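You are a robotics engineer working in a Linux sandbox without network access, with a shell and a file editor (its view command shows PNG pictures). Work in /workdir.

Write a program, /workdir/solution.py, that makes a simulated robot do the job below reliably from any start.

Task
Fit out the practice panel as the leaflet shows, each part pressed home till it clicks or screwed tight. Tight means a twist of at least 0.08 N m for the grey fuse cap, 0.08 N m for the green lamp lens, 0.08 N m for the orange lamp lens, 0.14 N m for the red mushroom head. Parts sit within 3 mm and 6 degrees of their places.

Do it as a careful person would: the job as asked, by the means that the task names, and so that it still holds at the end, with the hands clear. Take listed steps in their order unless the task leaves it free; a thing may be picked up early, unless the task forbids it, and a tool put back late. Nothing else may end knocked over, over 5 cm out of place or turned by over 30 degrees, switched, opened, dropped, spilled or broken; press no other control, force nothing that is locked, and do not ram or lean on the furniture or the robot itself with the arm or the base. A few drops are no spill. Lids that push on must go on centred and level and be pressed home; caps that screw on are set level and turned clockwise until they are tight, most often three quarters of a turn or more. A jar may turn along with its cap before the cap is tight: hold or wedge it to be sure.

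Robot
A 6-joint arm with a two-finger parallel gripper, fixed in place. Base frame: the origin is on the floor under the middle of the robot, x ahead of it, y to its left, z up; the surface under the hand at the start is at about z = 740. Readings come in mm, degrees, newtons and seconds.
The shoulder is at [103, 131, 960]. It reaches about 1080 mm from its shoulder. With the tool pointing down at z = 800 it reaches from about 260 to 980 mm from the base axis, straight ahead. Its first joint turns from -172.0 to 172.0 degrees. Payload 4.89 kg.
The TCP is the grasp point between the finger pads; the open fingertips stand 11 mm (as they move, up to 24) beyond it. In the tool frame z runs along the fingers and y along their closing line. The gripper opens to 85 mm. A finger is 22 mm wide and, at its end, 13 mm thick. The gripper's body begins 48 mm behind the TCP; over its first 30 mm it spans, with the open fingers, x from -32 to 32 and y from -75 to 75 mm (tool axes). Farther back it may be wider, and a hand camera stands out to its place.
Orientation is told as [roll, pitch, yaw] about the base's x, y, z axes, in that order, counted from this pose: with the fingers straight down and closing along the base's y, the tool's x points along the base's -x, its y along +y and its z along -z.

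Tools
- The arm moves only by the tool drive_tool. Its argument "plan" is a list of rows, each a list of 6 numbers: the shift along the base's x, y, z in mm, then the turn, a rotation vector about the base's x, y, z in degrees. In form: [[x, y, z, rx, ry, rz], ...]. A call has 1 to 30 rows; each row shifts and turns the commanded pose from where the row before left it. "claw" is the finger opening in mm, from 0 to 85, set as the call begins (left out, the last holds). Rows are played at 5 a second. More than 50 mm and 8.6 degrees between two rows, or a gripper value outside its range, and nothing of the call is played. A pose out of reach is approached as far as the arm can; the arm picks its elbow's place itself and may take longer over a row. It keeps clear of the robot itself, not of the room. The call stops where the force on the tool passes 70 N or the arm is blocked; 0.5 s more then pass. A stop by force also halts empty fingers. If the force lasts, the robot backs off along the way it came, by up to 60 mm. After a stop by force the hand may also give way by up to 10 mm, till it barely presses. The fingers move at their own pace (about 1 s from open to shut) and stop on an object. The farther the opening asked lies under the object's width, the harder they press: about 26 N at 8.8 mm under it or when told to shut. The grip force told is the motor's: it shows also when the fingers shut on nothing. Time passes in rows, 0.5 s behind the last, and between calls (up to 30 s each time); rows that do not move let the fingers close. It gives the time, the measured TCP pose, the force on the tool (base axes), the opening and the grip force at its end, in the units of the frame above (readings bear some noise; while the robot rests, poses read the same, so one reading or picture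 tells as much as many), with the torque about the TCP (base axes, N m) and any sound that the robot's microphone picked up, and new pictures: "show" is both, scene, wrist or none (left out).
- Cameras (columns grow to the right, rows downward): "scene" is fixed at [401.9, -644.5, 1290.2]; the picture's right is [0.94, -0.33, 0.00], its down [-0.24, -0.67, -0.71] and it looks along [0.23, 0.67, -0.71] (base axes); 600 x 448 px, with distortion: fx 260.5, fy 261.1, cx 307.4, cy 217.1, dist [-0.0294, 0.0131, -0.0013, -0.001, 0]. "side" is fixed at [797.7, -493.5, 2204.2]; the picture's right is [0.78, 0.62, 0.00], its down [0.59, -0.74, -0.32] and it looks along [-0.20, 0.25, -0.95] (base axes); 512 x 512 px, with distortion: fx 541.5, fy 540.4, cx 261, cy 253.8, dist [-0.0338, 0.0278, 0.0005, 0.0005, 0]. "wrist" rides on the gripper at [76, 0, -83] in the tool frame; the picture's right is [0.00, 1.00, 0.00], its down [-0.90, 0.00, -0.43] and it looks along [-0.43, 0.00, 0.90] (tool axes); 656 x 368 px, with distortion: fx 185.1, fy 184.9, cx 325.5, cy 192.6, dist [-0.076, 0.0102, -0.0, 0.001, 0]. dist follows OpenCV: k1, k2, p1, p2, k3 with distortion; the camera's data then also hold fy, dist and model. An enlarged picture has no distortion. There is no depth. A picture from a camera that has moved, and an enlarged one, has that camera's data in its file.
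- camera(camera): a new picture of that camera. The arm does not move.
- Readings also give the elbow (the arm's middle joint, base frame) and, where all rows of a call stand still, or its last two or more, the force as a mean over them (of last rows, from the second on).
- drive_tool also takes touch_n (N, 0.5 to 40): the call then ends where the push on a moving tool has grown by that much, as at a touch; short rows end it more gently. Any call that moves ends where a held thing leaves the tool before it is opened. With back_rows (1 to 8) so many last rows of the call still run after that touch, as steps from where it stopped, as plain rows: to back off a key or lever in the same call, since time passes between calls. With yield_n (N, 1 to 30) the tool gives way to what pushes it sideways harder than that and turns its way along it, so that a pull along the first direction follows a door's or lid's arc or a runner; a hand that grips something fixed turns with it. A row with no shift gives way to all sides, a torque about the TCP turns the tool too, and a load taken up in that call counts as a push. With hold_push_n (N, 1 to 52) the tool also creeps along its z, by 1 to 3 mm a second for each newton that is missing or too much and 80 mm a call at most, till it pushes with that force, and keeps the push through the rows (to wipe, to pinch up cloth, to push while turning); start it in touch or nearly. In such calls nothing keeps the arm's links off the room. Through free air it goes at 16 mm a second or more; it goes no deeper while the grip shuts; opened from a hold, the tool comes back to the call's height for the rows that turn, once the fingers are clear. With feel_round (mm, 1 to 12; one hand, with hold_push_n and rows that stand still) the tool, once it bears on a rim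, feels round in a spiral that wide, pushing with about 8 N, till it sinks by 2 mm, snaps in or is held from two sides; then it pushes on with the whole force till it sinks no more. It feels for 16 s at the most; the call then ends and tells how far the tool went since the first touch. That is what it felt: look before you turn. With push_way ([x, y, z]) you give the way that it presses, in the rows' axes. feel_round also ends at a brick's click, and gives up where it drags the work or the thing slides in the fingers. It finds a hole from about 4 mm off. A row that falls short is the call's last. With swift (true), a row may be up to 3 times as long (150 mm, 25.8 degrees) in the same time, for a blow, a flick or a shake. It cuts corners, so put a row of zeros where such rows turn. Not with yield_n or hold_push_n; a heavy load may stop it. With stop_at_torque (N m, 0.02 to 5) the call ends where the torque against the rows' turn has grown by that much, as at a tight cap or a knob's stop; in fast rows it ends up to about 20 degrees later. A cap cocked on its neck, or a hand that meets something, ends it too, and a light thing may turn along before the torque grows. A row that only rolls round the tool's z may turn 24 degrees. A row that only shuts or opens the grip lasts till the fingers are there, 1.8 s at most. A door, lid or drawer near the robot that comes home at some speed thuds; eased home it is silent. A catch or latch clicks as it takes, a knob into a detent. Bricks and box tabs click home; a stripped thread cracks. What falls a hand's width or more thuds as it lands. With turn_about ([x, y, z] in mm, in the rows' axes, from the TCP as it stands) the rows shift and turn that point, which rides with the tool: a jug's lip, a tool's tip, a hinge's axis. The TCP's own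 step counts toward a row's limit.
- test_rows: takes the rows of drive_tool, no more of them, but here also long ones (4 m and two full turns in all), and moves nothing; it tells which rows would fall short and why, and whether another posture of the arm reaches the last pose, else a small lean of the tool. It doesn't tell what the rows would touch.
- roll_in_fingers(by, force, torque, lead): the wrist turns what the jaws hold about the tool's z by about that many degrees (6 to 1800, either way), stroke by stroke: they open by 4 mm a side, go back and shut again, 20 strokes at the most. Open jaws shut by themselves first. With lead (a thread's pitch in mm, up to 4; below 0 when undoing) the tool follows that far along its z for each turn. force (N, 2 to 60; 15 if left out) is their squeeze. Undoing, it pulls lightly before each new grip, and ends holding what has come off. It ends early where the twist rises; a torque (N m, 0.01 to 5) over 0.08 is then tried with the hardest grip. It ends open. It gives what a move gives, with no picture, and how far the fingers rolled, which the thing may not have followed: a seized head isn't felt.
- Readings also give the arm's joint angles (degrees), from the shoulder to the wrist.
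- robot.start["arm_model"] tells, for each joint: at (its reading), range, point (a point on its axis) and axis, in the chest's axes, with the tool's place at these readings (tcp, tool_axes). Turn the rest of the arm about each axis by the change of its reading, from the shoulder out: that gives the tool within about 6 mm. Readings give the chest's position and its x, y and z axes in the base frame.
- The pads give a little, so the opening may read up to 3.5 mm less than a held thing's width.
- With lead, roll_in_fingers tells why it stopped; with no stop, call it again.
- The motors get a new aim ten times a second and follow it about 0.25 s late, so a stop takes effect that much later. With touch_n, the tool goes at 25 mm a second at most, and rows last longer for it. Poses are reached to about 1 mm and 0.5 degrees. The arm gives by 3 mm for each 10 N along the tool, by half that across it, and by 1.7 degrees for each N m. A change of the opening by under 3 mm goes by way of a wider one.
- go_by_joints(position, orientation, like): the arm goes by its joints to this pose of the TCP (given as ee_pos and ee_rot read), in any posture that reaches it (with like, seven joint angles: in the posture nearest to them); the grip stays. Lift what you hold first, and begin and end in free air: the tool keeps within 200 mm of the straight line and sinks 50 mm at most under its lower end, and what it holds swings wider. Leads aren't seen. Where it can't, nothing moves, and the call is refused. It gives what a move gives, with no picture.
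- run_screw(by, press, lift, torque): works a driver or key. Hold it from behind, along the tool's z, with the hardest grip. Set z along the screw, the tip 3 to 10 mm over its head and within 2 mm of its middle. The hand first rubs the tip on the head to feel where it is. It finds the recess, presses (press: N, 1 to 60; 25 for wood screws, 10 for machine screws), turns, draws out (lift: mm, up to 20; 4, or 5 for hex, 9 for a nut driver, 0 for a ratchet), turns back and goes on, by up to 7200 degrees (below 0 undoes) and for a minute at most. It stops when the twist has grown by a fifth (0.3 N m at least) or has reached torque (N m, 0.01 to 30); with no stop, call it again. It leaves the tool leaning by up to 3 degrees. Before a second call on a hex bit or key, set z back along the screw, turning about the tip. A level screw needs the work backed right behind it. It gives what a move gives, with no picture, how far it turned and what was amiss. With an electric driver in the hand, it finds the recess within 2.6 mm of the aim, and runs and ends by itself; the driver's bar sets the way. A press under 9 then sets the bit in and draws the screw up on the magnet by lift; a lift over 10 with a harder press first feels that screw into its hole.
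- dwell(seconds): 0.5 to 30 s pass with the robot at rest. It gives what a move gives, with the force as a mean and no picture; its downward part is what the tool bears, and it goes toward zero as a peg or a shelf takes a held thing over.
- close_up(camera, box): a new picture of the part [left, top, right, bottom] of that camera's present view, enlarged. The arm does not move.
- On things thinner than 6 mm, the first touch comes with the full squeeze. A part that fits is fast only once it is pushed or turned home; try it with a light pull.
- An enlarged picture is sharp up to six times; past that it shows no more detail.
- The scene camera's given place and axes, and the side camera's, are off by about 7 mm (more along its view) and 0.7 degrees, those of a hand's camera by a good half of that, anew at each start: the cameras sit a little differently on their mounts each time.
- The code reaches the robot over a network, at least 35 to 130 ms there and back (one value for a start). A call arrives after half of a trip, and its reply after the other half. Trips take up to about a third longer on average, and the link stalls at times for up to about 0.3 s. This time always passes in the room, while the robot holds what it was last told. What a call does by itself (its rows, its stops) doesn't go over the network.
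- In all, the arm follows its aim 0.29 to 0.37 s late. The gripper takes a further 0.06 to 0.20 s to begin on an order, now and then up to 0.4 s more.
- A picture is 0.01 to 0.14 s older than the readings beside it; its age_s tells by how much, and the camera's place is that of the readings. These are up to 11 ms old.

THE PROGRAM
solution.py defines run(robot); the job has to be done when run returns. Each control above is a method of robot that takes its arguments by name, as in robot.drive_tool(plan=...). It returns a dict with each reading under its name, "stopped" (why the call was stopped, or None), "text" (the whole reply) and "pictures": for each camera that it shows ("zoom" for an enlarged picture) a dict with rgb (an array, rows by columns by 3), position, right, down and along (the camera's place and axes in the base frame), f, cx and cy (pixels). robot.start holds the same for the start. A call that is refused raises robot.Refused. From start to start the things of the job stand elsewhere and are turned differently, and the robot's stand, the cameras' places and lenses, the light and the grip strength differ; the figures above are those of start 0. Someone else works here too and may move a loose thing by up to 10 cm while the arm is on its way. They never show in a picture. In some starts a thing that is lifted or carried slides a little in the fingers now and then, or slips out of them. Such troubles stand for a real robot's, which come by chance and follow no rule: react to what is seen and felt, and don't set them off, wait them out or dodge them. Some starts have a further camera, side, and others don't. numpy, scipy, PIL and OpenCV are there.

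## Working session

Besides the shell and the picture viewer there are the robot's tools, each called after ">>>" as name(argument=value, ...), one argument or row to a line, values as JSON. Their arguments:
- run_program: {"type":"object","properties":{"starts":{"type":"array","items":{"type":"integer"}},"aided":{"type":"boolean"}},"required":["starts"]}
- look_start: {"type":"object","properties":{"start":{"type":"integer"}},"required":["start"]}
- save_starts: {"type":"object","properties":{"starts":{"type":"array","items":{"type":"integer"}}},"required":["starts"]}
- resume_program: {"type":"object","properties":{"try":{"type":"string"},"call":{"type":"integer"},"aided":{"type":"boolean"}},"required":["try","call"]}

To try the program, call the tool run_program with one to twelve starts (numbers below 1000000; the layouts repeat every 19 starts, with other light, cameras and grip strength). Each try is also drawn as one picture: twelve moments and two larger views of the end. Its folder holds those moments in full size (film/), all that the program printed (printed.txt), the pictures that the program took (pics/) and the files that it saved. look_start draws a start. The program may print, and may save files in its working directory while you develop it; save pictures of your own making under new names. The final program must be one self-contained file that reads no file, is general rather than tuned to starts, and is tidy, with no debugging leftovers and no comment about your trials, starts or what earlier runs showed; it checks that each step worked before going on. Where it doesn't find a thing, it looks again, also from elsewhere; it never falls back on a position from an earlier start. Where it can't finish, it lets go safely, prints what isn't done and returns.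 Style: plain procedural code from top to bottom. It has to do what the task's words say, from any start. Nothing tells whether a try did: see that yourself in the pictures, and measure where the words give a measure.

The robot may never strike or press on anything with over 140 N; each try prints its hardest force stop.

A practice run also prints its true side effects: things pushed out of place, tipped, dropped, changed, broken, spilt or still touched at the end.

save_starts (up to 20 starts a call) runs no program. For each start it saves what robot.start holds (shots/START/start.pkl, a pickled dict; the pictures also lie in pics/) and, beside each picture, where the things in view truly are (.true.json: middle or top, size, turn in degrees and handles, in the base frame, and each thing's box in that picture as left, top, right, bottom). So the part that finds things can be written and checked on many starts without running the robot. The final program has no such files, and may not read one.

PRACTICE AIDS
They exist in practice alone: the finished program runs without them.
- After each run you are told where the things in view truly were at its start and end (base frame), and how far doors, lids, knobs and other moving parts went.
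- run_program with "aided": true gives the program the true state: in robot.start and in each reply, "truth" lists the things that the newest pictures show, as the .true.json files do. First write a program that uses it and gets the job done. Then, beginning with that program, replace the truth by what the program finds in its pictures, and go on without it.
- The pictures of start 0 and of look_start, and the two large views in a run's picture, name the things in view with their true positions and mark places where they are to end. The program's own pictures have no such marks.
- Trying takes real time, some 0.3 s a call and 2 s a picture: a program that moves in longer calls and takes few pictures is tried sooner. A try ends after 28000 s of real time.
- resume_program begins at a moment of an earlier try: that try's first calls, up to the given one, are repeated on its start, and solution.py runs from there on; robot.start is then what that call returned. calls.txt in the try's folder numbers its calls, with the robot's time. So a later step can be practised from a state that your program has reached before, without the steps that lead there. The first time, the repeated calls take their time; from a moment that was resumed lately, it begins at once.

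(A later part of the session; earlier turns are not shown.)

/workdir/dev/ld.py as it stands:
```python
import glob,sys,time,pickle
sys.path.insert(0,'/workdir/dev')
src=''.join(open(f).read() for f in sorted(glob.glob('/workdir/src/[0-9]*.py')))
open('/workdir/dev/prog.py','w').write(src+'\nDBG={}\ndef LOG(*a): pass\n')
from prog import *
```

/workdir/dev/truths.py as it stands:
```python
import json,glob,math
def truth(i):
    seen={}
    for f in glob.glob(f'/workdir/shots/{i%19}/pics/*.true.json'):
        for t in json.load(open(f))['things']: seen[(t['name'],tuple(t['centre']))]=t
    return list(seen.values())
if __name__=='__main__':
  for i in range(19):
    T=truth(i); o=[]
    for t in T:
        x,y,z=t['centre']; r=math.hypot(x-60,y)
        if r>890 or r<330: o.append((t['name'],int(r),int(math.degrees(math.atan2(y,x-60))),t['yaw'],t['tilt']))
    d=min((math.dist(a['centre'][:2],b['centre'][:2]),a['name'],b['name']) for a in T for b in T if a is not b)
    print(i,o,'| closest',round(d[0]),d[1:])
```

```bash
cd /workdir; cat src/6_*.py src/7_*.py
```

```text
# ---------------------------------------------------------------- finding the parts

WORK_RADIUS = 760.0


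def resting(kind, side):
    """The part's pose when it lies on this side, its middle over the origin."""
    model = MODELS[kind]
    up = -np.array(side, float)
    pose = inverse(frame(model["middle"], np.array([1.0, 0, 0]) if abs(up[0]) < 0.5 else UP, up))
    return shift(z=-apply(pose, model["corners"])[:, 2].min()) @ pose


def headings(kind, side, step):
    """The turns about the vertical that need trying, so close that no corner moves more than step mm."""
    period = 360
    if abs(side[2]) == 1:
        period = 360 / PARTS[kind]["turns"] if PARTS[kind]["turns"] else 1
    radius = np.linalg.norm(apply(resting(kind, side), MODELS[kind]["corners"])[:, :2], axis=1).max()
    return np.linspace(0, period, math.ceil(math.radians(period) * radius / step), endpoint=False)


def middle_of(thing):
    return apply(thing["pose"], MODELS[thing["kind"]]["middle"])


def ground_under(world, point):
    """The height of the bench, the tray or the panel's face under the point."""
    for thing in world["things"]:
        if thing["kind"] in ("panel", "tray") and thing["pose"] is not None:
            box = SHAPES[thing["kind"]][0][1]
            if (abs(apply(inverse(thing["pose"]), point) - box.mean(0))[:2] < np.ptp(box, axis=0)[:2] / 2).all():
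                return world["bench"] + box[:, 2].max()
    return world["bench"]


def spots_for(world, kind, views, known, grounds):
    """Places on the bench, or on the things named as grounds, where patches of the part's colour show."""
    colour, least = PARTS[kind]["colour"], PARTS[kind]["patch"]
    spots, rise = [], min(MODELS[kind]["middle"][2] * 1.3, 35)
    heights = [0] + [SHAPES[name][0][1][:, 2].max() for name in grounds]
    taken, centre = [thing for thing in known if thing["kind"] not in grounds], world["panel"]["pose"][:3, 3]
    for view in views:
        near_bench = cv2.blur(colour_map(view, "bench"), (2 * least + 70,) * 2) > 0.06
        explained = covered(view, known, colour, 2) | covered(view, taken, rim=2)
        for middle, height in itertools.product(patches(view, colour, least, explained), heights):
            spot = point_at(view, middle, world["bench"] + height + rise) - rise * UP
            on_bench = near_bench[int(middle[1]), int(middle[0])] and length(spot - centre) < WORK_RADIUS
            if abs(ground_under(world, spot) - spot[2]) < 1 and (height or on_bench):
                if all(length(spot - other) > 6 + length(MODELS[kind]["size"]) / 10 for other in spots):
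                    spots.append(spot)

    return [spot for spot in spots if shows_colour(views, spot + rise * UP, colour, 4 + least // 3)]


def showing(views, point, margin, most):
    """The views that have the point well inside, those with the most room round it first."""
    def room(view):
        return min(*pixel(view, point), *(view["rgb"].shape[1::-1] - pixel(view, point))) * view["grain"]

    return sorted((view for view in views if room(view) > margin), key=room, reverse=True)[:most]


def shows_colour(views, point, colour, reach):
    """Whether at least half of the views that see the point have this colour within so many pixels of it."""
    votes = []
    for view in showing(views, point, 4, 4):
        u, v = pixel(view, point).round().astype(int)
        window = colour_map(view, colour)[max(v - reach, 0):v + reach, max(u - reach, 0):u + reach]
        votes.append((window > 0.5).mean() > 0.15)
    return np.mean(votes or 0) >= 0.5


def rating(kind, pose, views, known):
    """How well a pose explains coarse views, from 0 to 1: by its edges, its colours and the colour round it."""
    thing, colour, scores = {"kind": kind, "pose": pose}, PARTS[kind]["colour"], []
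    for view, edges in zip(views, fit_quality(kind, pose, views, known)):
        ring = covered(view, [thing], rim=4) & ~covered(view, [thing], rim=1.3)
        spill = ((colour_map(view, colour) > 0.55) & ring & ~covered(view, known, colour, 2)).sum() / max(ring.sum(), 1)
        scores.append(math.sqrt(edges * agreement(kind, pose, view, np.zeros((1, 2)))[0, 1]) * (1 - spill))
    return float(np.mean(scores))


def sunk_into(kind, pose, known):
    """Whether a part at this pose would be deep in one of the known things."""
    model = MODELS[kind]
    core = apply(pose, model["middle"] + 0.55 * (model["corners"] - model["middle"]))
    core = np.vstack([core, core.mean(0)])
    for thing in known:
        other, points = MODELS[thing["kind"]], apply(inverse(thing["pose"]), core)
        gaps = np.linalg.norm(other["spheres"][:, :3] - points[-1], axis=1) - other["spheres"][:, 3]
        for i in np.flatnonzero(gaps < length(model["size"]) / 2):
            if ((points @ other["planes"][i][:, :3].T + other["planes"][i][:, 3]).max(1) < -1).any():
                return True
    return False


def refuted(world, kind, pose):
    """Whether taking a part of this kind to lie like this has come to nothing too often."""
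    middle = middle_of({"kind": kind, "pose": pose})
    return sum(thing["doubt"] for thing in world["doubted"] if thing["kind"] == kind
               and length(middle_of(thing) - middle) < 4 and angle_between(thing["pose"][:3, 2], pose[:3, 2]) < 15) > 1


def views_of(kind, spot, views, known):
    """Up to three views in which nothing known hides a part at this spot."""
    middle = spot + MODELS[kind]["middle"]
    return [view for view in showing(views, middle, 8, 6) if not hidden_by(known, middle[None], view)[0]][:3]


def lying_near(kind, side, spot, views, grain):
    """The two best (score, pose) for the part lying on this side near the spot."""
    rest = resting(kind, side)
    poses = [shift(*spot) @ turn("z", yaw) @ rest for yaw in headings(kind, side, 3.5 * grain)]
    span = 9 + length(MODELS[kind]["size"]) / 5
    return search(kind, poses, [coarse(view, grain) for view in views], span, 2 * grain)[:2]


def match_at(world, kind, spot, views, known):
    """The best (rating, pose) for the part near a spot, on whichever side it lies."""
    grain = 0.9 if length(MODELS[kind]["size"]) < 70 else 1.6
    rough, fine = [coarse(view, grain) for view in views], [coarse(view, 0.6) for view in views]
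    found = []
    for side in PARTS[kind]["rests"]:
        favour = (1.0 if side == DOWN else 0.95) * (1.0 if len(views) > 1 else 0.85)
        found += [(score * favour, favour, pose) for score, pose in lying_near(kind, side, spot, views, grain)]
    found = [entry for entry in found if not sunk_into(kind, entry[2], known) and not refuted(world, kind, entry[2])]
    found.sort(key=lambda entry: -entry[0])
    best = (0.0, None)
    for score, favour, pose in found[:4]:
        if score > max(0.33, 0.88 * found[0][0]):
            pose = shift(z=ground_under(world, apply(pose, MODELS[kind]["middle"])) - spot[2]) @ pose
            pose = refine(kind, refine(kind, pose, rough, LEVEL, (3,)), fine, LEVEL, (3, 2), known)
            best = max(best, (favour * rating(kind, pose, fine, known), pose), key=lambda entry: entry[0])
    return best


def find_parts(world, views, wanted, grounds=("tray",)):
    """Gives each wanted thing that the views show its pose: big things first, sure matches before unsure ones."""
    matches = []

    def missing(kind):
        return [thing for thing in wanted if thing["kind"] == kind and thing["pose"] is None]

    def accept(least):
        for score, kind, pose in sorted(matches, key=lambda match: -match[0]):
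            if score > least and missing(kind) and not sunk_into(kind, pose, placed_things(world)):
                missing(kind)[0]["pose"] = pose

    for kind in filter(missing, PARTS):
        known = placed_things(world)
        spots = spots_for(world, kind, [coarse(view, 0.9) for view in views], known, grounds)
        seen = [(spot, views_of(kind, spot, views, known)) for spot in spots]
        seen = [(spot, its_views) for spot, its_views in seen if its_views]
        for spot, its_views in sorted(seen, key=lambda entry: -lying_near(kind, DOWN, *entry, 1.6)[0][0]):
            if missing(kind):
                score, pose = match_at(world, kind, spot, its_views, placed_things(world))
                matches.append((score, kind, pose))
                accept(0.6)
    accept(0.45)


def find_leaflet(world, views):
    """The leaflet's pose, looked for behind the panel."""
    panel, rough = world["panel"]["pose"], [coarse(view, 2.5) for view in views]
    poses = [panel @ shift(x, y) @ turn("z", yaw)
             for x in range(160, 340, 40) for y in range(-160, 170, 40) for yaw in range(-24, 25, 2)]
    score, pose = search("leaflet", poses, rough, 20, 4)[0]
    return refine("leaflet", pose, rough, LEVEL, (4, 2)) if score > 0.45 else None


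def look_round(world, point, distance, width, turned=0):
    """Pictures of the point from three sides."""
    toward = heading_of(world["shoulder"] - point) + turned
    sides = [side_of(toward + aside, 30) for aside in (-100, 0, 100)]
    return [view for side in sides for view in look(world, point, side, distance, width)]


def loose_parts(world):
    kinds = {step[0] for step in STEPS}
    return [thing for thing in world["things"] if thing["kind"] in kinds and not thing["fitted"]]


def take_stock(world, views):
    """Forgets the places of the loose parts that the views show to be gone, and finds those that are lost."""
    for thing in loose_parts(world):
        if thing["pose"] is not None:
            others = placed_things(world, thing)
            seen = views_of(thing["kind"], middle_of(thing) - MODELS[thing["kind"]]["middle"], views, others)
            if len(seen) > 1 and measure(world, thing, [coarse(view, 0.6) for view in seen], LEVEL)[0] < 0.35:
                thing.update(last_seen=middle_of(thing), pose=None)
    find_parts(world, views, [thing for thing in loose_parts(world) if thing["pose"] is None], ("tray", "panel"))


def search_for(world, thing):
    """Looks for a part round where it was last seen, then all over the bench, each time from other sides."""
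    while thing["pose"] is None and thing["searches"]:
        again = thing["searches"] % 2
        if thing["last_seen"] is not None:
            spot = np.r_[thing["last_seen"][:2], world["bench"] + 20]
            take_stock(world, look_round(world, spot, 340, 480, 50 * again))
        if thing["pose"] is None:
            thing["searches"] -= 1
            take_stock(world, survey_views(world, 14 + 24 * again))


def measure(world, thing, views, freedom):
    """Fits the part's pose to close views, also trying it shifted and end for end, as (quality, pose)."""
    kind, others = thing["kind"], placed_things(world, thing)
    rough, middling, fine = ([coarse(view, grain) for view in views] for grain in (0.9, 0.45, 0.22))
    turned = [thing["pose"] @ turn("z", yaw) for yaw in ((0, 180) if PARTS[kind]["turns"] == 1 else (0,))]
    fits = []
    for pose in turned + [pose for _, pose in search(kind, turned, rough, 12, 1)]:
        for its_views, reaches in ((rough, (3,)), (middling, (3,)), (fine, (3, 2))):
            pose = refine(kind, pose, its_views, freedom, reaches, others)
        quality = (rating(kind, pose, middling, others) + np.mean(fit_quality(kind, pose, middling, others))) / 2
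        fits.append((quality, pose))
    return max(fits, key=lambda entry: entry[0])


# ---------------------------------------------------------------- choosing a grasp
# A grasp holds the tool's pose in the part's axes ("tool"), the part's pose in the shut hand ("grip"), the width that
# the fingers meet ("span") and close on ("width"), their opening before, and for a part to be put down its "rest".

def spins(kind):
    """The turns about a part's axis at which the fingers can close on it, as (turn, width, rank)."""
    part = PARTS[kind]
    return [(spin + more, width, rank) for rank, (spin, width) in enumerate(part["widths"].items())
            for more in range(0, 360, 180 if part["turns"] else 15)]


def over_ground(world, tool, boxes):
    """Whether the fingers just clear the bench and the rest of the hand does so well."""
    heights = height_over_bench(world, tool, boxes)
    return heights[0] > 0.7 and heights[1:].min() > 5


def failures_at(world, tool):
    """How often a grasp has just failed with the fingers at this pose, either way round."""
    return sum(length((tool - earlier)[:3, 3]) < 2.5 and abs(tool[:3, :3].T @ earlier[:3, :3]).trace() > 2.98
               for earlier in world["tried"])


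def room_to_grip(world, tool, width, points):
    """The best opening to come in with at this pose, or None, and a mark of up to 7 for the room that it leaves."""
    opening, most = None, 1.5
    if approachable(world, tool, (-tool[:3, 2], unit(UP - tool[:3, 2]))):
        for play in (6.0, 3.5):
            boxes = hand_boxes(width + 2 * play, width)
            room = min(clearance(world, tool, boxes, points), play + 2) - 2 * failures_at(world, tool)
            if room > most and over_ground(world, tool, boxes):
                opening, most = width + 2 * play, room
    return opening, most - 8 / most


def best_seat(world, kind, seat, tool, width, points):
    """Of the seat's turns that are all the same to this part, the one with most room, as (room, pose)."""
    boxes = hand_boxes(width + 8, width)
    poses = [seat @ turn("z", yaw) for yaw in range(0, 360, 360 // (PARTS[kind]["turns"] or 24))]
    options = [(min(clearance(world, pose @ tool, boxes, points), 6) - abs(roll_of(world, pose @ tool)) / 1000, pose)
               for pose in poses if reachable(world, pose @ tool)]
    return max(options, key=lambda option: option[0], default=(-100, None))


def upright(pose):
    return angle_between(pose[:3, 2], UP) < 20


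def plan_direct(world, thing, seat):
    """The best grasp along the part's axis with which it can also be fitted; None if there is none."""
    kind, points, options = thing["kind"], obstacles(world, thing), []
    for (spin, width, rank), (place, tips) in itertools.product(spins(kind), enumerate(PARTS[kind]["tips"])):
        tool = turn("z", spin) @ shift(z=tips + fingertip(width)) @ turn("y", 180)
        opening, room = room_to_grip(world, thing["pose"] @ tool, width, points)
        if opening and upright(thing["pose"]):
            cost = 3 * rank + 2 * place - room + abs(roll_of(world, thing["pose"] @ tool)) / 200
            options.append((cost, dict(tool=tool, grip=inverse(tool), span=width, width=width, opening=opening)))
    for _, grasp in sorted(options, key=lambda option: option[0]):
        if best_seat(world, kind, seat, grasp["tool"], grasp["width"], points)[0] > 0.5:
            return grasp
    return None


def inside_area(world, places, margin):
    """Whether the places are all so far inside the stretch of bench that the things lay on."""
    return (places @ world["area"][:, :2].T + world["area"][:, 2]).max() < -margin


def free_spots(world, thing):
    """Places in easy reach where nothing stands, the roomy and near ones first."""
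    points = obstacles(world, thing)[::3, :2]
    spots = []
    for x, y in itertools.product(range(-200, 1000, 25), range(-800, 1000, 25)):
        spot = np.array([x, y, world["bench"]])
        if 380 < length((spot - world["shoulder"])[:2]) < 830 and inside_area(world, spot[:2], 10):
            room = np.linalg.norm(points - spot[:2], axis=1).min()
            if room > 35:
                spots.append((length(spot - world["panel"]["pose"][:3, 3]) / 25 - min(room, 100), spot))
    return [spot for _, spot in sorted(spots, key=lambda entry: entry[0])]


def plan_set_down(world, thing, rest, grip, width):
    """A pose on a free spot where the part, so gripped, can be put down on this rest; None if there is none."""
    points, boxes, tool = obstacles(world, thing), laden_boxes(thing["kind"], grip, width + 12), inverse(grip)
    for wanted, spot in itertools.product((20, 6), free_spots(world, thing)[:60:3]):
        options = []
        for yaw in range(0, 360, 20):
            pose = shift(*spot) @ turn("z", yaw) @ rest
            hand = pose @ tool
            ends = apply(pose, MODELS[thing["kind"]]["corners"])
            if inside_area(world, ends[:, :2], -20) and approachable(world, hand, (UP, -hand[:3, 2])):
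                outward = (hand[:3, 2] - pose[:3, 2]) @ unit((spot - world["shoulder"]) * (1, 1, 0))
                options.append((abs(roll_of(world, hand)) / 180 - outward, pose))
        for _, pose in sorted(options, key=lambda option: option[0]):
            if clearance(world, pose @ tool, boxes, points) > wanted:
                return pose
    return None


def slanted_tools(world, kind, base, width, poses):
    """The tool's poses near base that clear the ground at each of the part's poses, as (hold, pose), firmest first."""
    bites = itertools.product((12, 9, 6, 4, 2.5), (0, 3, -3, 6, -6, 8.5, -8.5))
    tools = [(min(bite, 11 - abs(aside)), base @ shift(aside, 0, bite - fingertip(width))) for bite, aside in bites]
    boxes = hand_boxes(width + 12, width)
    return [(hold, tool) for hold, tool in sorted(tools, key=lambda entry: -entry[0])
            if all(over_ground(world, pose @ tool, boxes) for pose in poses)]


def shift_grasps(world, thing, side, skew):
    """The grasps, as (cost, grasp), that take the part askew by so many degrees and can put it down on this side."""
    kind, pose, points, options = thing["kind"], thing["pose"], obstacles(world, thing), []
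    part, middle = PARTS[kind], middle_of(thing)
    askew = inverse(pose) @ shift(*middle) @ turn("z", skew) @ shift(*-middle) @ pose
    leans, places = range(-180, 180, 10), part.get("along", (0,))
    for (spin, width, rank), lean, along in itertools.product(spins(kind), leans, places):
        rest = resting(kind, apply(turn("z", spin), side))
        base = shift(0, along, part["waist"]) @ turn("z", spin) @ turn("y", 180 + lean)
        slants = [angle_between((lie @ base)[:3, 2], -UP) for lie in (pose, rest)]
        if max(slants) < 68 and not (skew and np.ptp(slants) > 10):
            span = np.ptp(apply(inverse(askew @ base), MODELS[kind]["corners"])[:, 1]) if skew else width
            for hold, tool in slanted_tools(world, kind, base, width, [pose, shift(z=world["bench"]) @ rest])[::2]:
                opening, room = room_to_grip(world, pose @ askew @ tool, span, points)
                if opening:
                    grasp = dict(tool=askew @ tool, grip=inverse(tool), span=span, width=width, opening=opening,
                                 rest=rest)
                    options.append((max(slants) / 8 + abs(along) / 25 + rank - room - hold, grasp))
                if room > 2:
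                    break
    return options


def plan_shift(world, thing):
    """A grasp with which a part can be stood on a free spot, or else laid there ready for that; or None."""
    sides = (DOWN,) if upright(thing["pose"]) else (DOWN, ON_END)
    skews = (0,) if "along" in PARTS[thing["kind"]] else (0, 14, -14, 26, -26)
    for skew, side in itertools.product(skews, sides):
        for _, grasp in sorted(shift_grasps(world, thing, side, skew), key=lambda option: option[0])[:6]:
            if plan_set_down(world, thing, grasp["rest"], grasp["grip"], grasp["width"]) is not None:
                return grasp
    return None


def squared(thing):
    """The part's pose without a tilt that is too small to measure; a round part's is spun till its y is level."""
    pose = thing["pose"]
    if not PARTS[thing["kind"]]["turns"]:
        pose = frame(pose[:3, 3], np.array([1.0, 0, 0]) if abs(pose[2, 2]) > 0.99 else -UP, pose[:3, 2])
    if angle_between(pose[:3, 2], UP) < 3:
        pose = shift(*middle_of(thing)) @ frame((0, 0, 0), pose[:3, 0], UP) @ shift(*-MODELS[thing["kind"]]["middle"])
    return pose


# ---------------------------------------------------------------- picking up and putting down

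def lose_track(world, thing, quality, why):
    """Forgets where a part was seen, doubting it the more the worse it was seen, and gives up the present try."""
    world["doubted"].append(dict(thing, doubt=1 - quality))
    thing.update(last_seen=middle_of(thing), pose=None)
    raise RuntimeError(why)


def pick_up(world, thing, grasp):
    """Comes over the part, measures it once more, grips it and lifts it."""
    kind, before = thing["kind"], thing["pose"]
    tool = before @ grasp["tool"]
    world["tried"].append(tool)
    hover = stand_off(world, tool, -tool[:3, 2], hand_boxes(grasp["opening"]), obstacles(world))
    travel(world, hover, claw=grasp["opening"])
    freedom = LEVEL if PARTS[kind]["turns"] or abs(before[2, 2]) < 0.99 else LEVEL[:2]
    quality, pose = measure(world, thing, [close_look(world, kind, before)], freedom)
    if quality < 0.46:
        lose_track(world, thing, quality, "it isn't where it was seen")
    thing["pose"], tool = pose, pose @ grasp["tool"]
    if length(difference(before, pose)) > 8:
        raise RuntimeError("it lies otherwise than it seemed to")
    glide(world, tool @ shift(z=-length((hover - tool)[:3, 3])))
    if glide(world, tool, touch_n=6) and length((hand_pose(world) - tool)[:3, 3]) > 2.5:
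        lose_track(world, thing, quality, "the fingers met something on their way down")
    settle(world, tool)
    reading = drive(world, [STILL] * 2, claw=0)
    if not grasp["width"] - 4 < reading["gripper_width"] < grasp["span"] + 2.5:
        drive(world, [STILL] * 2, claw=grasp["opening"])
        lose_track(world, thing, quality, "the fingers didn't close on it as they should")
    grip = centred(kind, inverse(hand_pose(world)) @ pose, grasp["grip"])
    world["held"] = {"thing": thing, "grip": grip, "width": grasp["width"], "planned": grasp["grip"]}
    world["tried"], thing["pose"] = [], None
    lifted = stand_off(world, hand_pose(world), unit(UP - tool[:3, 2]), moving_boxes(world), obstacles(world))
    glide(world, lifted, step=25)


def centred(kind, grip, planned):
    """Where a part sits in the hand once the closing fingers have squared and centred it."""
    result = moved(planned, np.array([0, 0, 0, 0, difference(planned, grip)[4], 0]))
    middle = MODELS[kind]["middle"]
    return shift(*(apply(grip, middle) - apply(result, middle)) * (1, 0, 1)) @ result


def best_fit(kind, guesses, view, freedom, screens):
    """The best (quality, pose) that the likeliest of the guesses can be refined to."""
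    rough, fine = [coarse(view, 0.6)], [coarse(view, 0.3)]
    guesses = sorted(guesses, key=lambda guess: -fit_quality(kind, guess, rough, screens)[0])
    poses = [refine(kind, guess, rough, freedom, (3,), screens) for guess in guesses[:3]]
    poses = [refine(kind, pose, fine, freedom, (3, 2), screens) for pose in poses]
    return max(((fit_quality(kind, pose, fine, screens)[0], pose) for pose in poses), key=lambda entry: entry[0])


def check_grip(world):
    """Measures how far the held part has slid up or down in the fingers; tells whether it still sits square in them."""
    held, hand, screens = world["held"], hand_pose(world), [world["panel"]]
    kind, pose = held["thing"]["kind"], hand @ held["grip"]
    view = close_look(world, kind, pose)
    slides = [shift(z=z) @ pose for z in (0, *np.arange(-15, 15.1, 1.5))]
    quality, slid = best_fit(kind, slides, view, ANY_WAY[[2]], screens)
    as_gripped = fit_quality(kind, pose, [coarse(view, 0.3)], screens)[0]
    if quality > max(as_gripped + 0.04, 0.5):
        held["grip"] = inverse(hand) @ slid
    turns = [hand @ shift(x) @ turn("y", tilt) @ inverse(hand) @ slide
             for slide in slides[1::2] for x in (-4, 0, 4) for tilt in range(-24, 25, 8)]
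    freedom = np.array([np.r_[hand[:3, 0], 0, 0, 0], np.r_[hand[:3, 2], 0, 0, 0], np.r_[0, 0, 0, hand[:3, 1]]])
    free_quality, turned = best_fit(kind, turns, view, freedom, screens)
    corners = MODELS[kind]["corners"]
    apart = np.linalg.norm(pixel(view, apply(turned, corners)) - pixel(view, apply(slid, corners)), axis=1)
    if free_quality < max(quality, as_gripped, 0.4) + 0.16 or apart.mean() * view["grain"] < 1.3:
        return True
    held["grip"] = inverse(hand) @ turned
    return False


def withdraw(world):
    hand = hand_pose(world)
    glide(world, stand_off(world, hand, -hand[:3, 2], hand_boxes(world["opening"]), obstacles(world)))


def release(world, pose, opening):
    """Lets the held part go where it is, at this pose, and draws the hand back."""
    held = world["held"]
    world["held"], held["thing"]["pose"] = None, pose
    drive(world, [STILL] * 2, claw=opening)
    withdraw(world)


def set_down(world, rest):
    """Puts the held part down on a free spot, on this rest."""
    held = world["held"]
    pose = plan_set_down(world, held["thing"], rest, held["grip"], held["width"])
    if pose is None:
        raise RuntimeError("there is no room to put it down")
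    travel(world, stand_off(world, pose @ inverse(held["grip"]), UP, moving_boxes(world), obstacles(world)))
    check_grip(world)
    tool = pose @ inverse(held["grip"])
    glide(world, shift(z=16) @ tool)
    glide(world, shift(z=-10) @ tool, step=1.5, touch_n=2)
    release(world, shift(*(hand_pose(world) - tool)[:2, 3]) @ pose, world["reading"]["gripper_width"] + 12)
```

```bash
cd /workdir; cat src/8_*.py src/9_*.py; cat dev/wrap.py; cat dev/dropper2.py; cat dev/dbg.py
```

```text
# ---------------------------------------------------------------- fitting

def push_in(world, seat):
    """Brings the held part to its seat's mouth and pushes it in, feeling round if it catches."""
    held, world["latched"] = world["held"], False
    part = PARTS[held["thing"]["kind"]]
    for afresh, feel in ((True, {"yield_n": 2}), (False, {"feel_round": 2.5}), (True, {"feel_round": 4})):
        mouth = shift(z=part["depth"] + 2.5) @ seat @ inverse(held["grip"])
        if afresh and not glide(world, mouth, touch_n=8):
            settle(world, mouth)
        drive(world, [STILL] * (8 + part["depth"] // 2), hold_push_n=part["push"], **feel)
        if not world["latched"] and not check_grip(world):
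            break
        height = (hand_pose(world) @ held["grip"] - seat)[2, 3]
        if world["latched"] or height < part.get("travel", 0) + part.get("slack", 2):
            return
    raise RuntimeError("it won't go into its seat")


def press_home(world, thing):
    """Presses on the part with the shut fingers, harder each time; tells whether it clicked or is down in its seat."""
    top = MODELS[thing["kind"]]["size"][2] + fingertip(10)
    drive(world, [STILL] * 2, claw=0)
    heights = {}
    for force, along in itertools.product((36, 46), PARTS[thing["kind"]].get("along", (0,))):
        tool = frame(apply(thing["pose"], (0, along, top)), hand_pose(world)[:3, 0], -UP)
        glide(world, shift(z=(hand_pose(world) - tool)[2, 3]) @ tool)
        glide(world, shift(z=5) @ tool, touch_n=8)
        drive(world, [STILL] * 14, hold_push_n=force)
        heights[along] = (hand_pose(world) - tool)[2, 3]
        withdraw(world)
        if world["latched"] or heights[along] > 2.5:
            break
    return world["latched"] or max(heights.values()) < 1.3


def stroke_range(world, tool, width, points):
    """The first and last roll of the longest turn, 150 degrees at most, that the open hand can make at this pose."""
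    boxes, best, first = hand_boxes(width + 9, width), (0, 0), None
    for roll in range(-150, 151, 10):
        if clearance(world, rolled_pose(world, tool[:3, 3], -UP, roll), boxes, points) < 2.5:
            first = None
        else:
            first = roll if first is None else max(first, roll - 150)
            best = max(best, (first, roll), key=lambda r: (r[1] - r[0], -abs(r[0] + r[1])))
    return best


def screw_tight(world, seat, rolls):
    """Turns the held cap down its thread stroke by stroke; tells whether it came tight at the thread's end."""
    held = world["held"]
    part, place = PARTS[held["thing"]["kind"]], (seat @ inverse(held["planned"]))[:3, 3]
    world["held"], held["thing"]["pose"] = None, seat
    whole, turned, stops = 360 * part["travel"] / part["lead"], 0.0, 0
    if length((held["grip"] - held["planned"])[:3, 3]) > 2:
        drive(world, [STILL] * 2, claw=held["width"] + 8)
    while turned < 2 * whole and stops < 3:
        if world["opening"]:
            start = rolled_pose(world, place + UP * part["travel"] * max(0, 1 - turned / whole), -UP, rolls[0])
            follow(world, stretch(world, hand_pose(world), start))
        reply = call(world, "roll_in_fingers", by=rolls[1] - rolls[0], torque=part["torque"], lead=part["lead"])
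        world.update(reading=reply, opening=reply["gripper_width"])
        turned += reply["fingers rolled"]
        if reply["stopped"]:
            stops += 1
            if "torque asked for" in reply["stopped"] and turned > 0.8 * whole:
                return True
    return False


def sits_right(world, thing, seat):
    """Whether a picture shows the part in its seat."""
    kind, others = thing["kind"], placed_things(world, thing)
    view = close_look(world, kind, seat)
    freedom = np.vstack([ANY_WAY[2], np.r_[view["hand"][:3, 1], 0, 0, 0]])
    quality, pose = best_fit(kind, [seat], view, freedom, others)
    return quality > 0.4 and length((pose - seat)[:3, 3]) < 3


def find_at_seat(world, thing):
    """Measures from three sides a part that was let go at its seat and isn't home."""
    kind, seat, fits = thing["kind"], thing["pose"], []
    views = look_round(world, middle_of(thing), 210, 100 + length(MODELS[kind]["size"]))
    for z in range(0, PARTS[kind]["depth"] + 6, 3):
        thing["pose"] = shift(z=z) @ seat
        fits.append(measure(world, thing, views, ANY_WAY) if views else (0, seat))
    quality, thing["pose"] = max(fits, key=lambda entry: entry[0])
    if quality < 0.46:
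        lose_track(world, thing, quality, "it isn't in its seat")


def fit_held_part(world, seat):
    """Carries the held part to its seat and presses or screws it home."""
    held = world["held"]
    thing, width, points = held["thing"], held["width"], obstacles(world)
    part = PARTS[thing["kind"]]
    room, seat = best_seat(world, thing["kind"], seat, inverse(held["planned"]), width, points)
    if room < 0:
        raise RuntimeError("there is no room for the hand at its seat")
    if "lead" in part:
        rolls = stroke_range(world, seat @ inverse(held["planned"]), width, points)
        seat = frame(seat[:3, 3], (rolled_pose(world, seat[:3, 3], -UP, rolls[0]) @ held["planned"])[:3, 0], UP)
    near = shift(z=part["depth"] - 15) @ seat @ inverse(held["grip"])
    travel(world, stand_off(world, near, UP, moving_boxes(world), points))
    if not check_grip(world):
        raise RuntimeError("it has turned in the fingers")
    push_in(world, seat)
    if "lead" in part:
        home = screw_tight(world, seat, rolls)
        withdraw(world)
    else:
        release(world, seat, width + 8)
        if thing["kind"] == "fuse":
            home = sits_right(world, thing, seat)
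        else:
            home = world["latched"] or press_home(world, thing)
    if not home:
        find_at_seat(world, thing)
        raise RuntimeError("it isn't home")
    thing["fitted"] = True


# ---------------------------------------------------------------- the job

def locate_panel(world):
    """Finds the panel and calibrates the camera on it, starting afresh if the pictures don't agree."""
    mount = world["mount"]
    for height in (480, 420, 520):
        world["things"], world["mount"] = [], mount
        pose = find_panel(world, height)
        if pose is not None:
            world["panel"] = add_thing(world, "panel", pose)
            world["leaflet"] = add_thing(world, "leaflet", pose @ shift(200))
            if sum(quality > 0.5 for quality in calibrate(world, calibration_views(world))) >= 4:
                return
    raise RuntimeError("the panel is nowhere to be seen")


def locate_leaflet(world):
    """Finds the leaflet's stand; till then the hand keeps out of the room right behind the panel."""
    panel = world["panel"]["pose"]
    for aside in (180, 140, 220):
        side = side_of(heading_of(panel[:3, 0]) + aside, 25)
        views = look(world, apply(panel, (270, 0, 80)), side, 430, 900, -panel[:3, 0])
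        pose = find_leaflet(world, views) if views else None
        if pose is not None:
            world["leaflet"]["pose"] = pose
            return


def locate_parts(world):
    """Finds the tray and the parts, and takes the stretch that they lie on as the area to put things down in."""
    wanted = [add_thing(world, kind, None) for kind in ["tray"] + [step[0] for step in STEPS]]
    find_parts(world, survey_views(world, 28), wanted)
    world["area"] = ConvexHull(obstacles(world)[1:, :2]).equations


def bring_to_hand(world, thing):
    """Moves a part that can't be fitted from where it lies to a free spot, or else a neighbour that is in the way."""
    gaps = [(length(middle_of(other) - middle_of(thing)), other)
            for other in loose_parts(world) if other["pose"] is not None]
    for gap, other in sorted(gaps, key=lambda entry: entry[0]):
        other["pose"] = squared(other)
        grasp = plan_shift(world, other) if gap < 110 else None
        if grasp:
            pick_up(world, other, grasp)
            set_down(world, grasp["rest"])
            return
    lose_track(world, thing, 0.4, "the hand can't get hold of it")


def nearest_part(world, kind, seat):
    """The loose part of this kind that is nearest to the seat, after looking for any that is lost; or None."""
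    loose = [thing for thing in loose_parts(world) if thing["kind"] == kind]
    for thing in loose:
        search_for(world, thing)
    found = [thing for thing in loose if thing["pose"] is not None]
    return min(found, key=lambda thing: length((thing["pose"] - seat)[:3, 3]), default=None)


def try_to_fit(world, thing, seat):
    """Fits the part, or gets it nearer to that; tells whether it is fitted."""
    thing["pose"] = squared(thing)
    grasp = plan_direct(world, thing, seat)
    if grasp is None:
        bring_to_hand(world, thing)
        return False
    pick_up(world, thing, grasp)
    fit_held_part(world, seat)
    return True


def get_clear(world):
    """After trouble: puts down what the hand holds, on a free spot or else right below, and draws the hand back."""
    held = world["held"]
    if held:
        kind, pose = held["thing"]["kind"], hand_pose(world) @ held["grip"]
        try:
            glide(world, shift(z=STEP_BACK) @ hand_pose(world))
            set_down(world, resting(kind, min(PARTS[kind]["rests"], key=lambda side: pose[2, :3] @ side)))
            return
        except RuntimeError as trouble:
            print(f"{kind}: {trouble}")
    if world["held"]:
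        world["held"], held["thing"]["last_seen"] = None, hand_pose(world)[:3, 3]
        glide(world, shift(z=world["bench"] - hand_pose(world)[2, 3]) @ hand_pose(world), step=4, touch_n=3)
        drive(world, [STILL] * 2, claw=held["width"] + 12)
    hand = hand_pose(world)
    if reachable(world, hand) and free_air(world, hand, moving_boxes(world), obstacles(world)).min() < 20:
        withdraw(world)


def do_step(world, kind, seat):
    """Tells whether a part of this kind could be fitted in this seat."""
    for _ in range(12):
        try:
            thing = nearest_part(world, kind, seat)
            if thing is None:
                print(f"{kind}: it is nowhere to be seen")
                return False
            if try_to_fit(world, thing, seat):
                return True
        except RuntimeError as trouble:
            print(f"{kind}: {trouble}")
            get_clear(world)
    return False


def run(robot):
    start, lens = robot.start, robot.start["pictures"]["wrist"]
    world = {"robot": robot, "reading": start, "lens": lens, "bench": 740.0, "opening": 85.0,
             "things": [], "doubted": [], "tried": [], "held": None, "latched": False,
             "shoulder": np.add(start["chest position"], start["arm_model"]["point"][0])}
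    home, done = hand_pose(world), []
    world["mount"] = inverse(home) @ frame(lens["position"], np.array(lens["right"]), np.array(lens["along"]))
    try:
        locate_panel(world)
        locate_leaflet(world)
        locate_parts(world)
        for kind, place, needs in STEPS:
            done.append((needs is None or done[needs]) and do_step(world, kind, world["panel"]["pose"] @ shift(*place)))
        travel(world, home)
    except RuntimeError as trouble:
        print(f"Stopped: {trouble}")
    left = [step[0] for step, fitted in itertools.zip_longest(STEPS, done) if not fitted]
    print("Not done: " + ", ".join(left) if left else "All parts are fitted.")


# ======== development wrapper
import pickle as _pk, time as _time, traceback as _tb
DBG = {'views': [], 'searches': []}
def _slim(o):
    if isinstance(o, dict): return {k: _slim(v) for k, v in o.items() if k not in ('robot', 'coarse', 'tones', 'maps', 'pictures') and not (k == 'rgb' and 'n' in o)}
    if isinstance(o, (list, tuple)): return [_slim(v) for v in o]
    return o
def _fmt(a):
    if isinstance(a, (float, np.floating)): return f'{a:.2f}'
    if isinstance(a, (np.ndarray, list, tuple)): return '[' + ' '.join(_fmt(v) for v in a) + ']'
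    return str(a)
def LOG(*a):
    w = DBG.get('world')
    open('log.txt', 'a').write(f"{w['reading']['t']:.0f}s c{_calls[0]} p{len(DBG['views'])} " + ' '.join(_fmt(v) for v in a) + '\n')
_print = print
def print(*a): LOG('PRINT', *a); _print(*a)
_calls = [0]
def _around(f):
    name = f.__name__[1:]; inner = globals()[name]
    globals()[name] = lambda *a, **k: f(inner, *a, **k)
@_around
def _call(f, w, n, **k):
    DBG['world'] = w; _calls[0] += 1; r = f(w, n, **k)
    if r.get('stopped') or r.get('heard'): LOG('  !', n, str(r.get('stopped'))[:110], r.get('heard'), r.get('ee_pos'), r.get('force'), r.get('gripper_width'))
    if 'hold_push_n' in k:
        h = w['held']; hp = hand_pose({'reading': r})
        LOG('push', {a: b for a, b in k.items() if a != 'plan'}, (hp @ h['grip'] if h else hp)[:3, 3], r['force'])
    if n == 'roll_in_fingers': LOG('roll', k['by'], r['fingers rolled'], r['ee_pos'])
    if k.get('claw') == 0: LOG('shut', r['gripper_width'], r['finger_force'], r['force'])
    return r
@_around
def _photograph(f, w, *a):
    v = f(w, *a); v['n'] = len(DBG['views']); DBG['views'].append(dict(_slim(v), held=w['held'] and (w['held']['thing']['kind'], w['held']['grip']))); return v
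@_around
def _calibrate(f, w, v):
    m = w['mount']; q = f(w, v); LOG('cal', q, difference(np.eye(4), w['panel']['pose']), difference(np.eye(4), inverse(m) @ w['mount'])); return q
@_around
def _find_parts(f, w, views, wanted, *a):
    DBG['searches'].append(dict(views=_slim(views), things=[dict(t) for t in w['things']])); t = _time.process_time()
    f(w, views, wanted, *a)
    if 'first' in DBG: LOG('search', len(views), [(t['kind'], None if t['pose'] is None else (middle_of(t), t['pose'][2, :3])) for t in wanted], _time.process_time() - t)
    else: DBG['first'] = [dict(t) for t in w['things']]; LOG('missing', [t['kind'] for t in wanted if t['pose'] is None])
@_around
def _measure(f, w, t, views, fr):
    q, p = f(w, t, views, fr)
    if len(views) == 1 or q < 0.4 or fr is ANY_WAY: LOG('measure', len(views), t['kind'], q, difference(t['pose'], p))
    return q, p
@_around
def _pick_up(f, w, t, g):
    LOG('shift' if 'rest' in g else 'grasp', t['kind'], middle_of(t), t['pose'][2, :3], g['span'], g['width'], g['opening'], angle_between((t['pose'] @ g['tool'])[:3, 2], -UP)); f(w, t, g)
@_around
def _best_fit(f, kind, gs, view, fr, sc):
    q, p = f(kind, gs, view, fr, sc); DBG.setdefault('fits', []).append((q, difference(gs[0], p))); return q, p
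@_around
def _check_grip(f, w):
    g = w['held']['grip']; r = f(w); LOG('grip', r, [x[0] for x in DBG['fits'][-2:]], difference(g, w['held']['grip'])[[0, 2, 4]]); return r
@_around
def _sits_right(f, *a):
    r = f(*a); LOG('seated', r, *DBG['fits'][-1]); return r
@_around
def _release(f, w, pose, o):
    LOG('release', pose[:3, 3], ((hand_pose(w) @ w['held']['grip']) - pose)[:3, 3], w['latched']); f(w, pose, o)
@_around
def _run(f, robot):
    t = _time.time(), _time.process_time()
    try: f(robot)
    except Exception: LOG(_tb.format_exc()); _print(_tb.format_exc()[-400:])
    _pk.dump(_slim(DBG), open('dbg.pkl', 'wb'))
    _print('real', round(_time.time() - t[0]), 'cpu', round(_time.process_time() - t[1]), 'pics', len(DBG['views']))
@_around
def _follow(f, w, poses, **k):
    r = f(w, poses, **k)
    if len(poses) > 3 and not r and length(difference(hand_pose(w), poses[-1])) > 5: LOG('short', len(poses), difference(hand_pose(w), poses[-1]), w['reading']['joint angles'])
    if r and 'touch_n' in k and poses: LOG('touch', difference(hand_pose(w), poses[-1]))
    return r

# ======== drop stress test (practice only)
_rng = np.random.default_rng()
_WORD = {'relay': 'relay', 'duct cover': 'duct', 'fuse': 'white fuse', 'fuse cap': 'cap', 'mushroom head': 'mush'}
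def _truth(w, kind):
    T = w['robot'].camera(camera='scene').get('truth', []) + w['robot'].camera(camera='wrist').get('truth', [])
    return [t for t in T if _WORD.get(kind, kind.replace('lens', 'lamp')) in t['name']]
@_around
def _fit_held_part(f, w, seat):
    held = w['held']; thing = held['thing']; kind = thing['kind']
    if thing.get('dropped') or _rng.random() > (0.4 if 'module' in kind or kind == 'relay' else 1):
        return f(w, seat)
    thing['dropped'] = True
    hand = hand_pose(w); boxes, points = moving_boxes(w), obstacles(w)
    for _ in range(60):
        a = _rng.uniform(0, 6.3); tilt = _rng.uniform(15, 50) * (0.3 if kind == 'duct cover' else 1)
        goal = moved(hand, np.r_[0, 0, _rng.uniform(-40, 0), tilt * np.cos(a), tilt * np.sin(a), 0])
        if reachable(w, goal) and clearance(w, goal, boxes, points) > 10 and height_over_bench(w, goal, boxes).min() > 20:
            glide(w, goal); break
    w['held'] = None
    drive(w, [STILL] * 6, claw=min(85, held['width'] + 20))
    thing.update(pose=None, last_seen=hand_pose(w)[:3, 3])
    drive(w, [STILL] * 6, claw=0)
    c = sorted(_truth(w, kind), key=lambda t: length((t['centre'] - thing['last_seen'])[:2]))[:1]
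    LOG('DROP', kind, thing['last_seen'], [(t['centre'], t['tilt'], t['yaw']) for t in c])
    DBG.setdefault('drops', []).append((kind, len(DBG['searches']), c))
    raise RuntimeError('DROPPED')
from ld import *
from mont import mont
from truths import truth
from t1 import drawm
np.set_printoptions(suppress=True,linewidth=200,precision=2)
def load(run):
    D=pickle.load(open(f'/workdir/runs/{run}/dbg.pkl','rb'))
    pics=sorted(glob.glob(f'/workdir/runs/{run}/pics/*zoom.png'),key=lambda p:int(p.split('/')[-1].split('_')[0]))
    def fill(o):
        if isinstance(o,dict):
            if 'n' in o and 'hand' in o:
                o['rgb']=cv2.imread(pics[o['n']])[...,::-1].copy(); o['coarse']={}
            else:
                for v in o.values(): fill(v)
        elif isinstance(o,list):
            for v in o: fill(v)
    fill(D); w=D['world']
    if 'panel' in w: w['panel']=w['things'][0]
    return D

def recal(run):
    D=load(run); w=D['world']; V=D['views']; n0=D['over'][0]['n']+1; n1=D['survey'][0]['n']; views=V[n0:n1]
    import os
    f=f'/workdir/runs/{run}/recal.pkl'
    if not os.path.exists(f):
        w['mount']=inverse(views[0]['hand'])@views[0]['pose']; calibrate(w,views); pickle.dump((w['mount'],w['panel']['pose']),open(f,'wb'))
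    w['mount'],w['panel']['pose']=pickle.load(open(f,'rb')); w['bench']=w['panel']['pose'][2,3]
    for v in V+D['survey']+D['over']: v['pose']=v['hand']@w['mount']
    return D

NAMES={'white fuse':'fuse','black power module':'power module','white processor module':'processor module','blue input module':'input module','red output module':'output module','clear relay':'relay','grey fuse cap':'fuse cap','green lamp lens':'green lens','orange lamp lens':'orange lens','red mushroom head':'mushroom head'}
def true_things(i):
    return [dict(kind=NAMES.get(t['name'],t['name']),pose=shift(*t['centre'][:2],t['foot_top_z'][0])@turn('z',t['yaw']+90),tilt=t['tilt'],centre=np.array(t['centre'])) for t in truth(i)]
def samples(kind,pose,view):
    m=MODELS[kind]; eye=apply(inverse(pose),view['pose'][:3,3]); f=m['faces']
    k=((unit(eye-f[:,:3])*f[:,3:]).sum(1)>.3)&~hidden(m,f[:,:3],eye); px=pixel(view,apply(pose,f[:,:3])); k&=in_picture(view,px)
    px=px[k].round().astype(int); return m['colours'][k],hues(view['rgb'])[px[:,1],px[:,0]]
```

```bash
cd /workdir; grep -n -E "DROP|PRINT|shift|search" runs/023_start6/log.txt | cut -c1-220 | head -120
```

```text
21:245s c100 p31 DROP input module [626.40 404.10 857.80] [[[656.00 351.00 755.00] 90 -144.00]]
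22:245s c100 p31 PRINT input module: DROPPED
23:253s c106 p34 search 3 [[input module [[656.12 350.53 755.24] [0.00 -1.00 0.00]]]] 3.32
24:253s c106 p34 shift input module [656.12 350.53 755.24] [0.00 -1.00 0.00] 56 56 68.00 0.00
31:292s c122 p36 shift input module [600.29 449.69 755.24] [-0.00 -1.00 0.00] 56 56 68.00 40.00
49:391s c167 p41 DROP output module [441.20 527.60 864.10] [[[504.00 469.00 755.00] 90 115.00]]
50:391s c167 p41 PRINT output module: DROPPED
51:398s c173 p44 search 3 [[output module [[503.68 469.23 755.24] [0.00 1.00 0.00]]]] 3.08
52:398s c173 p44 shift output module [503.68 469.23 755.24] [0.00 1.00 0.00] 56 56 68.00 50.00
70:502s c218 p49 DROP green terminal block [760.10 -113.80 817.50] [[[723.00 -98.00 755.00] 90 -145.00]]
71:502s c218 p49 PRINT green terminal block: DROPPED
72:515s c225 p52 search 3 [[green terminal block [[722.56 -97.10 755.24] [-1.00 0.00 0.00]]]] 1.04
73:515s c225 p52 shift green terminal block [722.56 -97.10 755.24] [-1.00 0.00 0.00] 17 17 29.00 0.00
80:559s c242 p54 shift green terminal block [600.19 449.47 755.24] [-1.00 0.00 0.00] 17 17 29.00 0.00
87:586s c257 p56 shift green terminal block [600.00 450.26 755.24] [-1.00 0.00 0.00] 17 17 29.00 0.00
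94:614s c272 p58 shift green terminal block [599.67 449.41 755.24] [-1.00 0.00 0.00] 17 17 29.00 0.00
101:640s c287 p60 shift green terminal block [600.18 449.76 755.24] [-1.00 0.00 0.00] 17 17 29.00 0.00
108:668s c302 p62 shift green terminal block [600.74 449.56 755.24] [-1.00 0.00 0.00] 17 17 29.00 0.00
115:692s c315 p64 shift green terminal block [599.16 449.00 755.24] [-1.00 0.00 0.00] 17 17 29.00 0.00
122:719s c330 p66 shift green terminal block [599.71 449.61 755.24] [-1.00 0.00 0.00] 17 17 29.00 0.00
129:746s c345 p68 shift green terminal block [599.41 450.05 755.24] [-1.00 0.00 0.00] 17 17 29.00 0.00
136:773s c360 p70 shift green terminal block [600.20 450.42 755.24] [-1.00 0.00 0.00] 17 17 29.00 0.00
143:800s c375 p72 shift green terminal block [600.11 450.44 755.24] [-1.00 0.00 0.00] 17 17 29.00 0.00
154:854s c402 p75 DROP orange terminal block [494.90 -337.20 839.80] [[[559.00 -418.00 748.00] 90 79.00]]
155:854s c402 p75 PRINT orange terminal block: DROPPED
156:862s c408 p78 search 3 [[orange terminal block [[558.52 -417.53 748.74] [0.00 -1.00 0.00]]]] 1.35
157:862s c408 p78 shift orange terminal block [558.52 -417.53 748.74] [0.00 -1.00 0.00] 19.60 19.60 26.60 50.00
182:992s c468 p85 DROP relay [668.60 -28.50 849.10] [[[717.00 59.00 760.00] 0 64.00]]
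183:992s c468 p85 PRINT relay: DROPPED
184:1000s c474 p88 search 3 [[relay None]] 7.32
185:1070s c510 p106 search 18 [[relay None]] 19.29
186:1111s c516 p109 search 3 [[relay [[617.55 -129.15 760.74] [0.00 0.00 1.00]]]] 4.82
201:1196s c556 p113 DROP relay [717.30 58.10 838.50] [[[681.00 51.00 754.00] 90 91.00]]
202:1196s c556 p113 PRINT relay: DROPPED
203:1204s c562 p116 search 3 [[relay [[681.15 50.72 754.24] [-1.00 0.00 0.00]]]] 5.40
204:1204s c562 p116 shift relay [681.15 50.72 754.24] [-1.00 0.00 0.00] 28.60 21 40.60 0.00
211:1247s c578 p118 shift relay [425.51 451.03 754.24] [-1.00 0.00 0.00] 21 21 33.00 50.00
229:1342s c623 p123 DROP duct cover [721.50 258.80 823.60] []
230:1342s c623 p123 PRINT duct cover: DROPPED
231:1351s c630 p126 search 3 [[duct cover [[716.49 256.81 744.99] [0.00 0.00 1.00]]]] 3.31
245:1414s c660 p130 DROP fuse [414.40 -135.80 863.90] [[[461.00 -101.00 5.00] 90 120.00]]
246:1414s c660 p130 PRINT fuse: DROPPED
247:1420s c664 p132 search 2 [[fuse None]] 0.16
248:1481s c700 p150 search 18 [[fuse [[868.12 -74.32 745.15] [-1.00 0.00 0.00]]]] 3.03
253:1516s c713 p151 DROP fuse [584.80 -195.00 835.70] [[[608.00 -178.00 751.00] 90 -169.00]]
254:1516s c713 p151 PRINT fuse: DROPPED
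255:1526s c720 p154 search 3 [[fuse [[608.19 -178.21 751.15] [-1.00 0.00 0.00]]]] 0.95
256:1526s c720 p154 PRINT fuse: the hand can't get hold of it
257:1542s c726 p157 search 3 [[fuse [[608.27 -178.07 751.15] [-1.00 0.00 0.00]]]] 1.35
258:1542s c726 p157 PRINT fuse: the hand can't get hold of it
259:1559s c732 p160 search 3 [[fuse [[608.14 -178.32 751.15] [-1.00 0.00 0.00]]]] 0.82
260:1559s c732 p160 PRINT fuse: the hand can't get hold of it
261:1575s c738 p163 search 3 [[fuse [[607.87 -178.14 751.15] [-1.00 0.00 0.00]]]] 0.67
262:1575s c738 p163 PRINT fuse: the hand can't get hold of it
263:1594s c744 p166 search 3 [[fuse None]] 1.23
264:1657s c780 p184 search 18 [[fuse [[838.15 -76.45 745.15] [-1.00 0.00 0.00]]]] 5.01
265:1657s c780 p184 PRINT fuse: the hand can't get hold of it
266:1692s c786 p187 search 3 [[fuse [[917.60 -70.32 745.15] [-1.00 0.00 0.00]]]] 1.80
267:1692s c786 p187 PRINT fuse: the hand can't get hold of it
268:1714s c792 p190 search 3 [[fuse [[952.61 -67.71 745.15] [-1.00 0.00 0.00]]]] 1.65
269:1714s c792 p190 PRINT fuse: the hand can't get hold of it
270:1736s c798 p193 search 3 [[fuse [[989.92 -64.62 745.15] [-1.00 0.00 0.00]]]] 1.21
271:1736s c798 p193 PRINT fuse: the hand can't get hold of it
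272:1755s c804 p196 search 3 [[fuse [[877.96 -72.98 745.15] [-1.00 0.00 0.00]]]] 0.54
273:1755s c804 p196 PRINT fuse: the hand can't get hold of it
274:1767s c810 p199 search 3 [[fuse [[875.08 -73.48 745.15] [-1.00 0.00 0.00]]]] 1.33
275:1767s c810 p199 PRINT fuse: the hand can't get hold of it
276:1782s c816 p202 search 3 [[fuse [[879.06 -73.12 745.15] [-1.00 0.00 0.00]]]] 1.14
277:1782s c816 p202 PRINT fuse: the hand can't get hold of it
278:1794s c822 p205 search 3 [[fuse [[867.76 -73.68 745.15] [-1.00 0.00 0.00]]]] 1.30
279:1794s c822 p205 PRINT fuse: the hand can't get hold of it
280:1806s c828 p208 search 3 [[fuse [[873.45 -73.35 745.15] [-1.00 0.00 0.00]]]] 1.46
281:1806s c828 p208 PRINT fuse: the hand can't get hold of it
282:1819s c834 p211 search 3 [[fuse [[877.03 -72.92 745.15] [-1.00 0.00 0.00]]]] 1.02
283:1819s c834 p211 PRINT fuse: the hand can't get hold of it
284:1835s c840 p214 search 3 [[fuse [[874.31 -73.40 745.15] [-1.00 0.00 0.00]]]] 0.83
285:1835s c840 p214 PRINT fuse: the hand can't get hold of it
286:1848s c846 p217 search 3 [[fuse [[895.36 -71.85 745.15] [-1.00 0.00 0.00]]]] 1.08
287:1848s c846 p217 PRINT fuse: the hand can't get hold of it
288:1868s c852 p220 search 3 [[fuse None]] 1.79
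289:1935s c888 p238 search 18 [[fuse [[836.96 -75.74 759.24] [0.00 0.00 1.00]]]] 6.36
290:1935s c888 p238 shift fuse [836.96 -75.74 759.24] [0.00 0.00 1.00] 9.80 9.80 21.80 20.00
292:1976s c891 p239 PRINT fuse: it isn't where it was seen
293:1976s c891 p239 PRINT fuse: the hand can't get hold of it
294:1988s c897 p242 search 3 [[fuse None] [fuse None]] 2.27
295:2053s c933 p260 search 18 [[fuse [[606.53 -169.68 751.15] [-1.00 0.00 0.00]]] [fuse [[837.55 -75.89 759.24] [0.00 0.00 1.00]]]] 6.90
296:2053s c933 p260 PRINT fuse: the hand can't get hold of it
297:2053s c933 p260 shift fuse [837.55 -75.89 759.24] [0.00 0.00 1.00] 9.82 9.80 21.82 30.00
299:2093s c936 p261 PRINT fuse: it isn't where it was seen
300:2093s c936 p261 PRINT fuse: it is nowhere to be seen
305:2118s c948 p262 DROP mushroom head [740.80 -330.10 833.00] [[[739.00 -240.00 753.00] 175 -59.00]]
306:2118s c948 p262 PRINT mushroom head: DROPPED
307:2129s c955 p265 search 3 [[fuse None] [fuse None] [mushroom head [[739.59 -239.69 754.26] [0.00 0.00 -1.00]]]] 1.53
308:2129s c955 p265 shift mushroom head [739.59 -239.69 754.26] [0.00 0.00 -1.00] 39.80 39.80 51.80 50.00
315:2172s c970 p267 shift mushroom head [700.58 399.98 760.14] [-1.00 0.00 0.00] 39.80 39.80 51.80 50.00
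317:2177s c972 p268 PRINT mushroom head: it isn't where it was seen
318:2190s c978 p271 search 3 [[fuse None] [fuse None] [mushroom head [[700.70 412.42 757.64] [-0.87 0.00 0.50]]]] 1.78
319:2190s c978 p271 shift mushroom head [700.70 412.42 757.64] [-0.87 -0.00 0.50] 39.80 39.80 51.80 30.21
346:2401s c1038 p277 DROP orange lens [384.60 -243.00 824.20] [[[-557.00 -505.00 11.00] 180 -89.00]]
347:2401s c1038 p277 PRINT orange lens: DROPPED
348:2409s c1043 p279 search 2 [[fuse None] [fuse None] [orange lens None]] 0.49
349:2471s c1079 p297 search 18 [[fuse [[868.17 -74.20 745.15] [-1.00 0.00 0.00]]] [fuse None] [orange lens None]] 4.66
350:2492s c1086 p300 search 3 [[fuse None] [orange lens None]] 0.57
351:2555s c1122 p318 search 18 [[fuse None] [orange lens None]] 4.86
352:2555s c1122 p318 PRINT orange lens: it is nowhere to be seen
357:2594s c1135 p319 DROP green lens [461.10 -200.70 811.60] [[[461.00 -281.00 755.00] 90 20.00]]
358:2594s c1135 p319 PRINT green lens: DROPPED
359:2604s c1142 p322 search 3 [[fuse [[607.31 -178.06 751.15] [-1.00 0.00 0.00]]] [orange lens None] [green lens [[461.50 -280.73 755.27] [-1.00 0.00 0.00]]]] 1.78
360:2604s c1142 p322 shift green lens [461.50 -280.73 755.27] [-1.00 0.00 0.00] 30 30 42.00 50.00
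361:2604s c1142 p322 PRINT green lens: no clear way for the hand
362:2604s c1142 p322 shift green lens [461.50 -280.73 755.27] [-1.00 0.00 0.00] 30 30 42.00 40.00
384:2790s c1191 p327 PRINT Not done: green terminal block, fuse, fuse, fuse cap, fuse cap, orange lens
```

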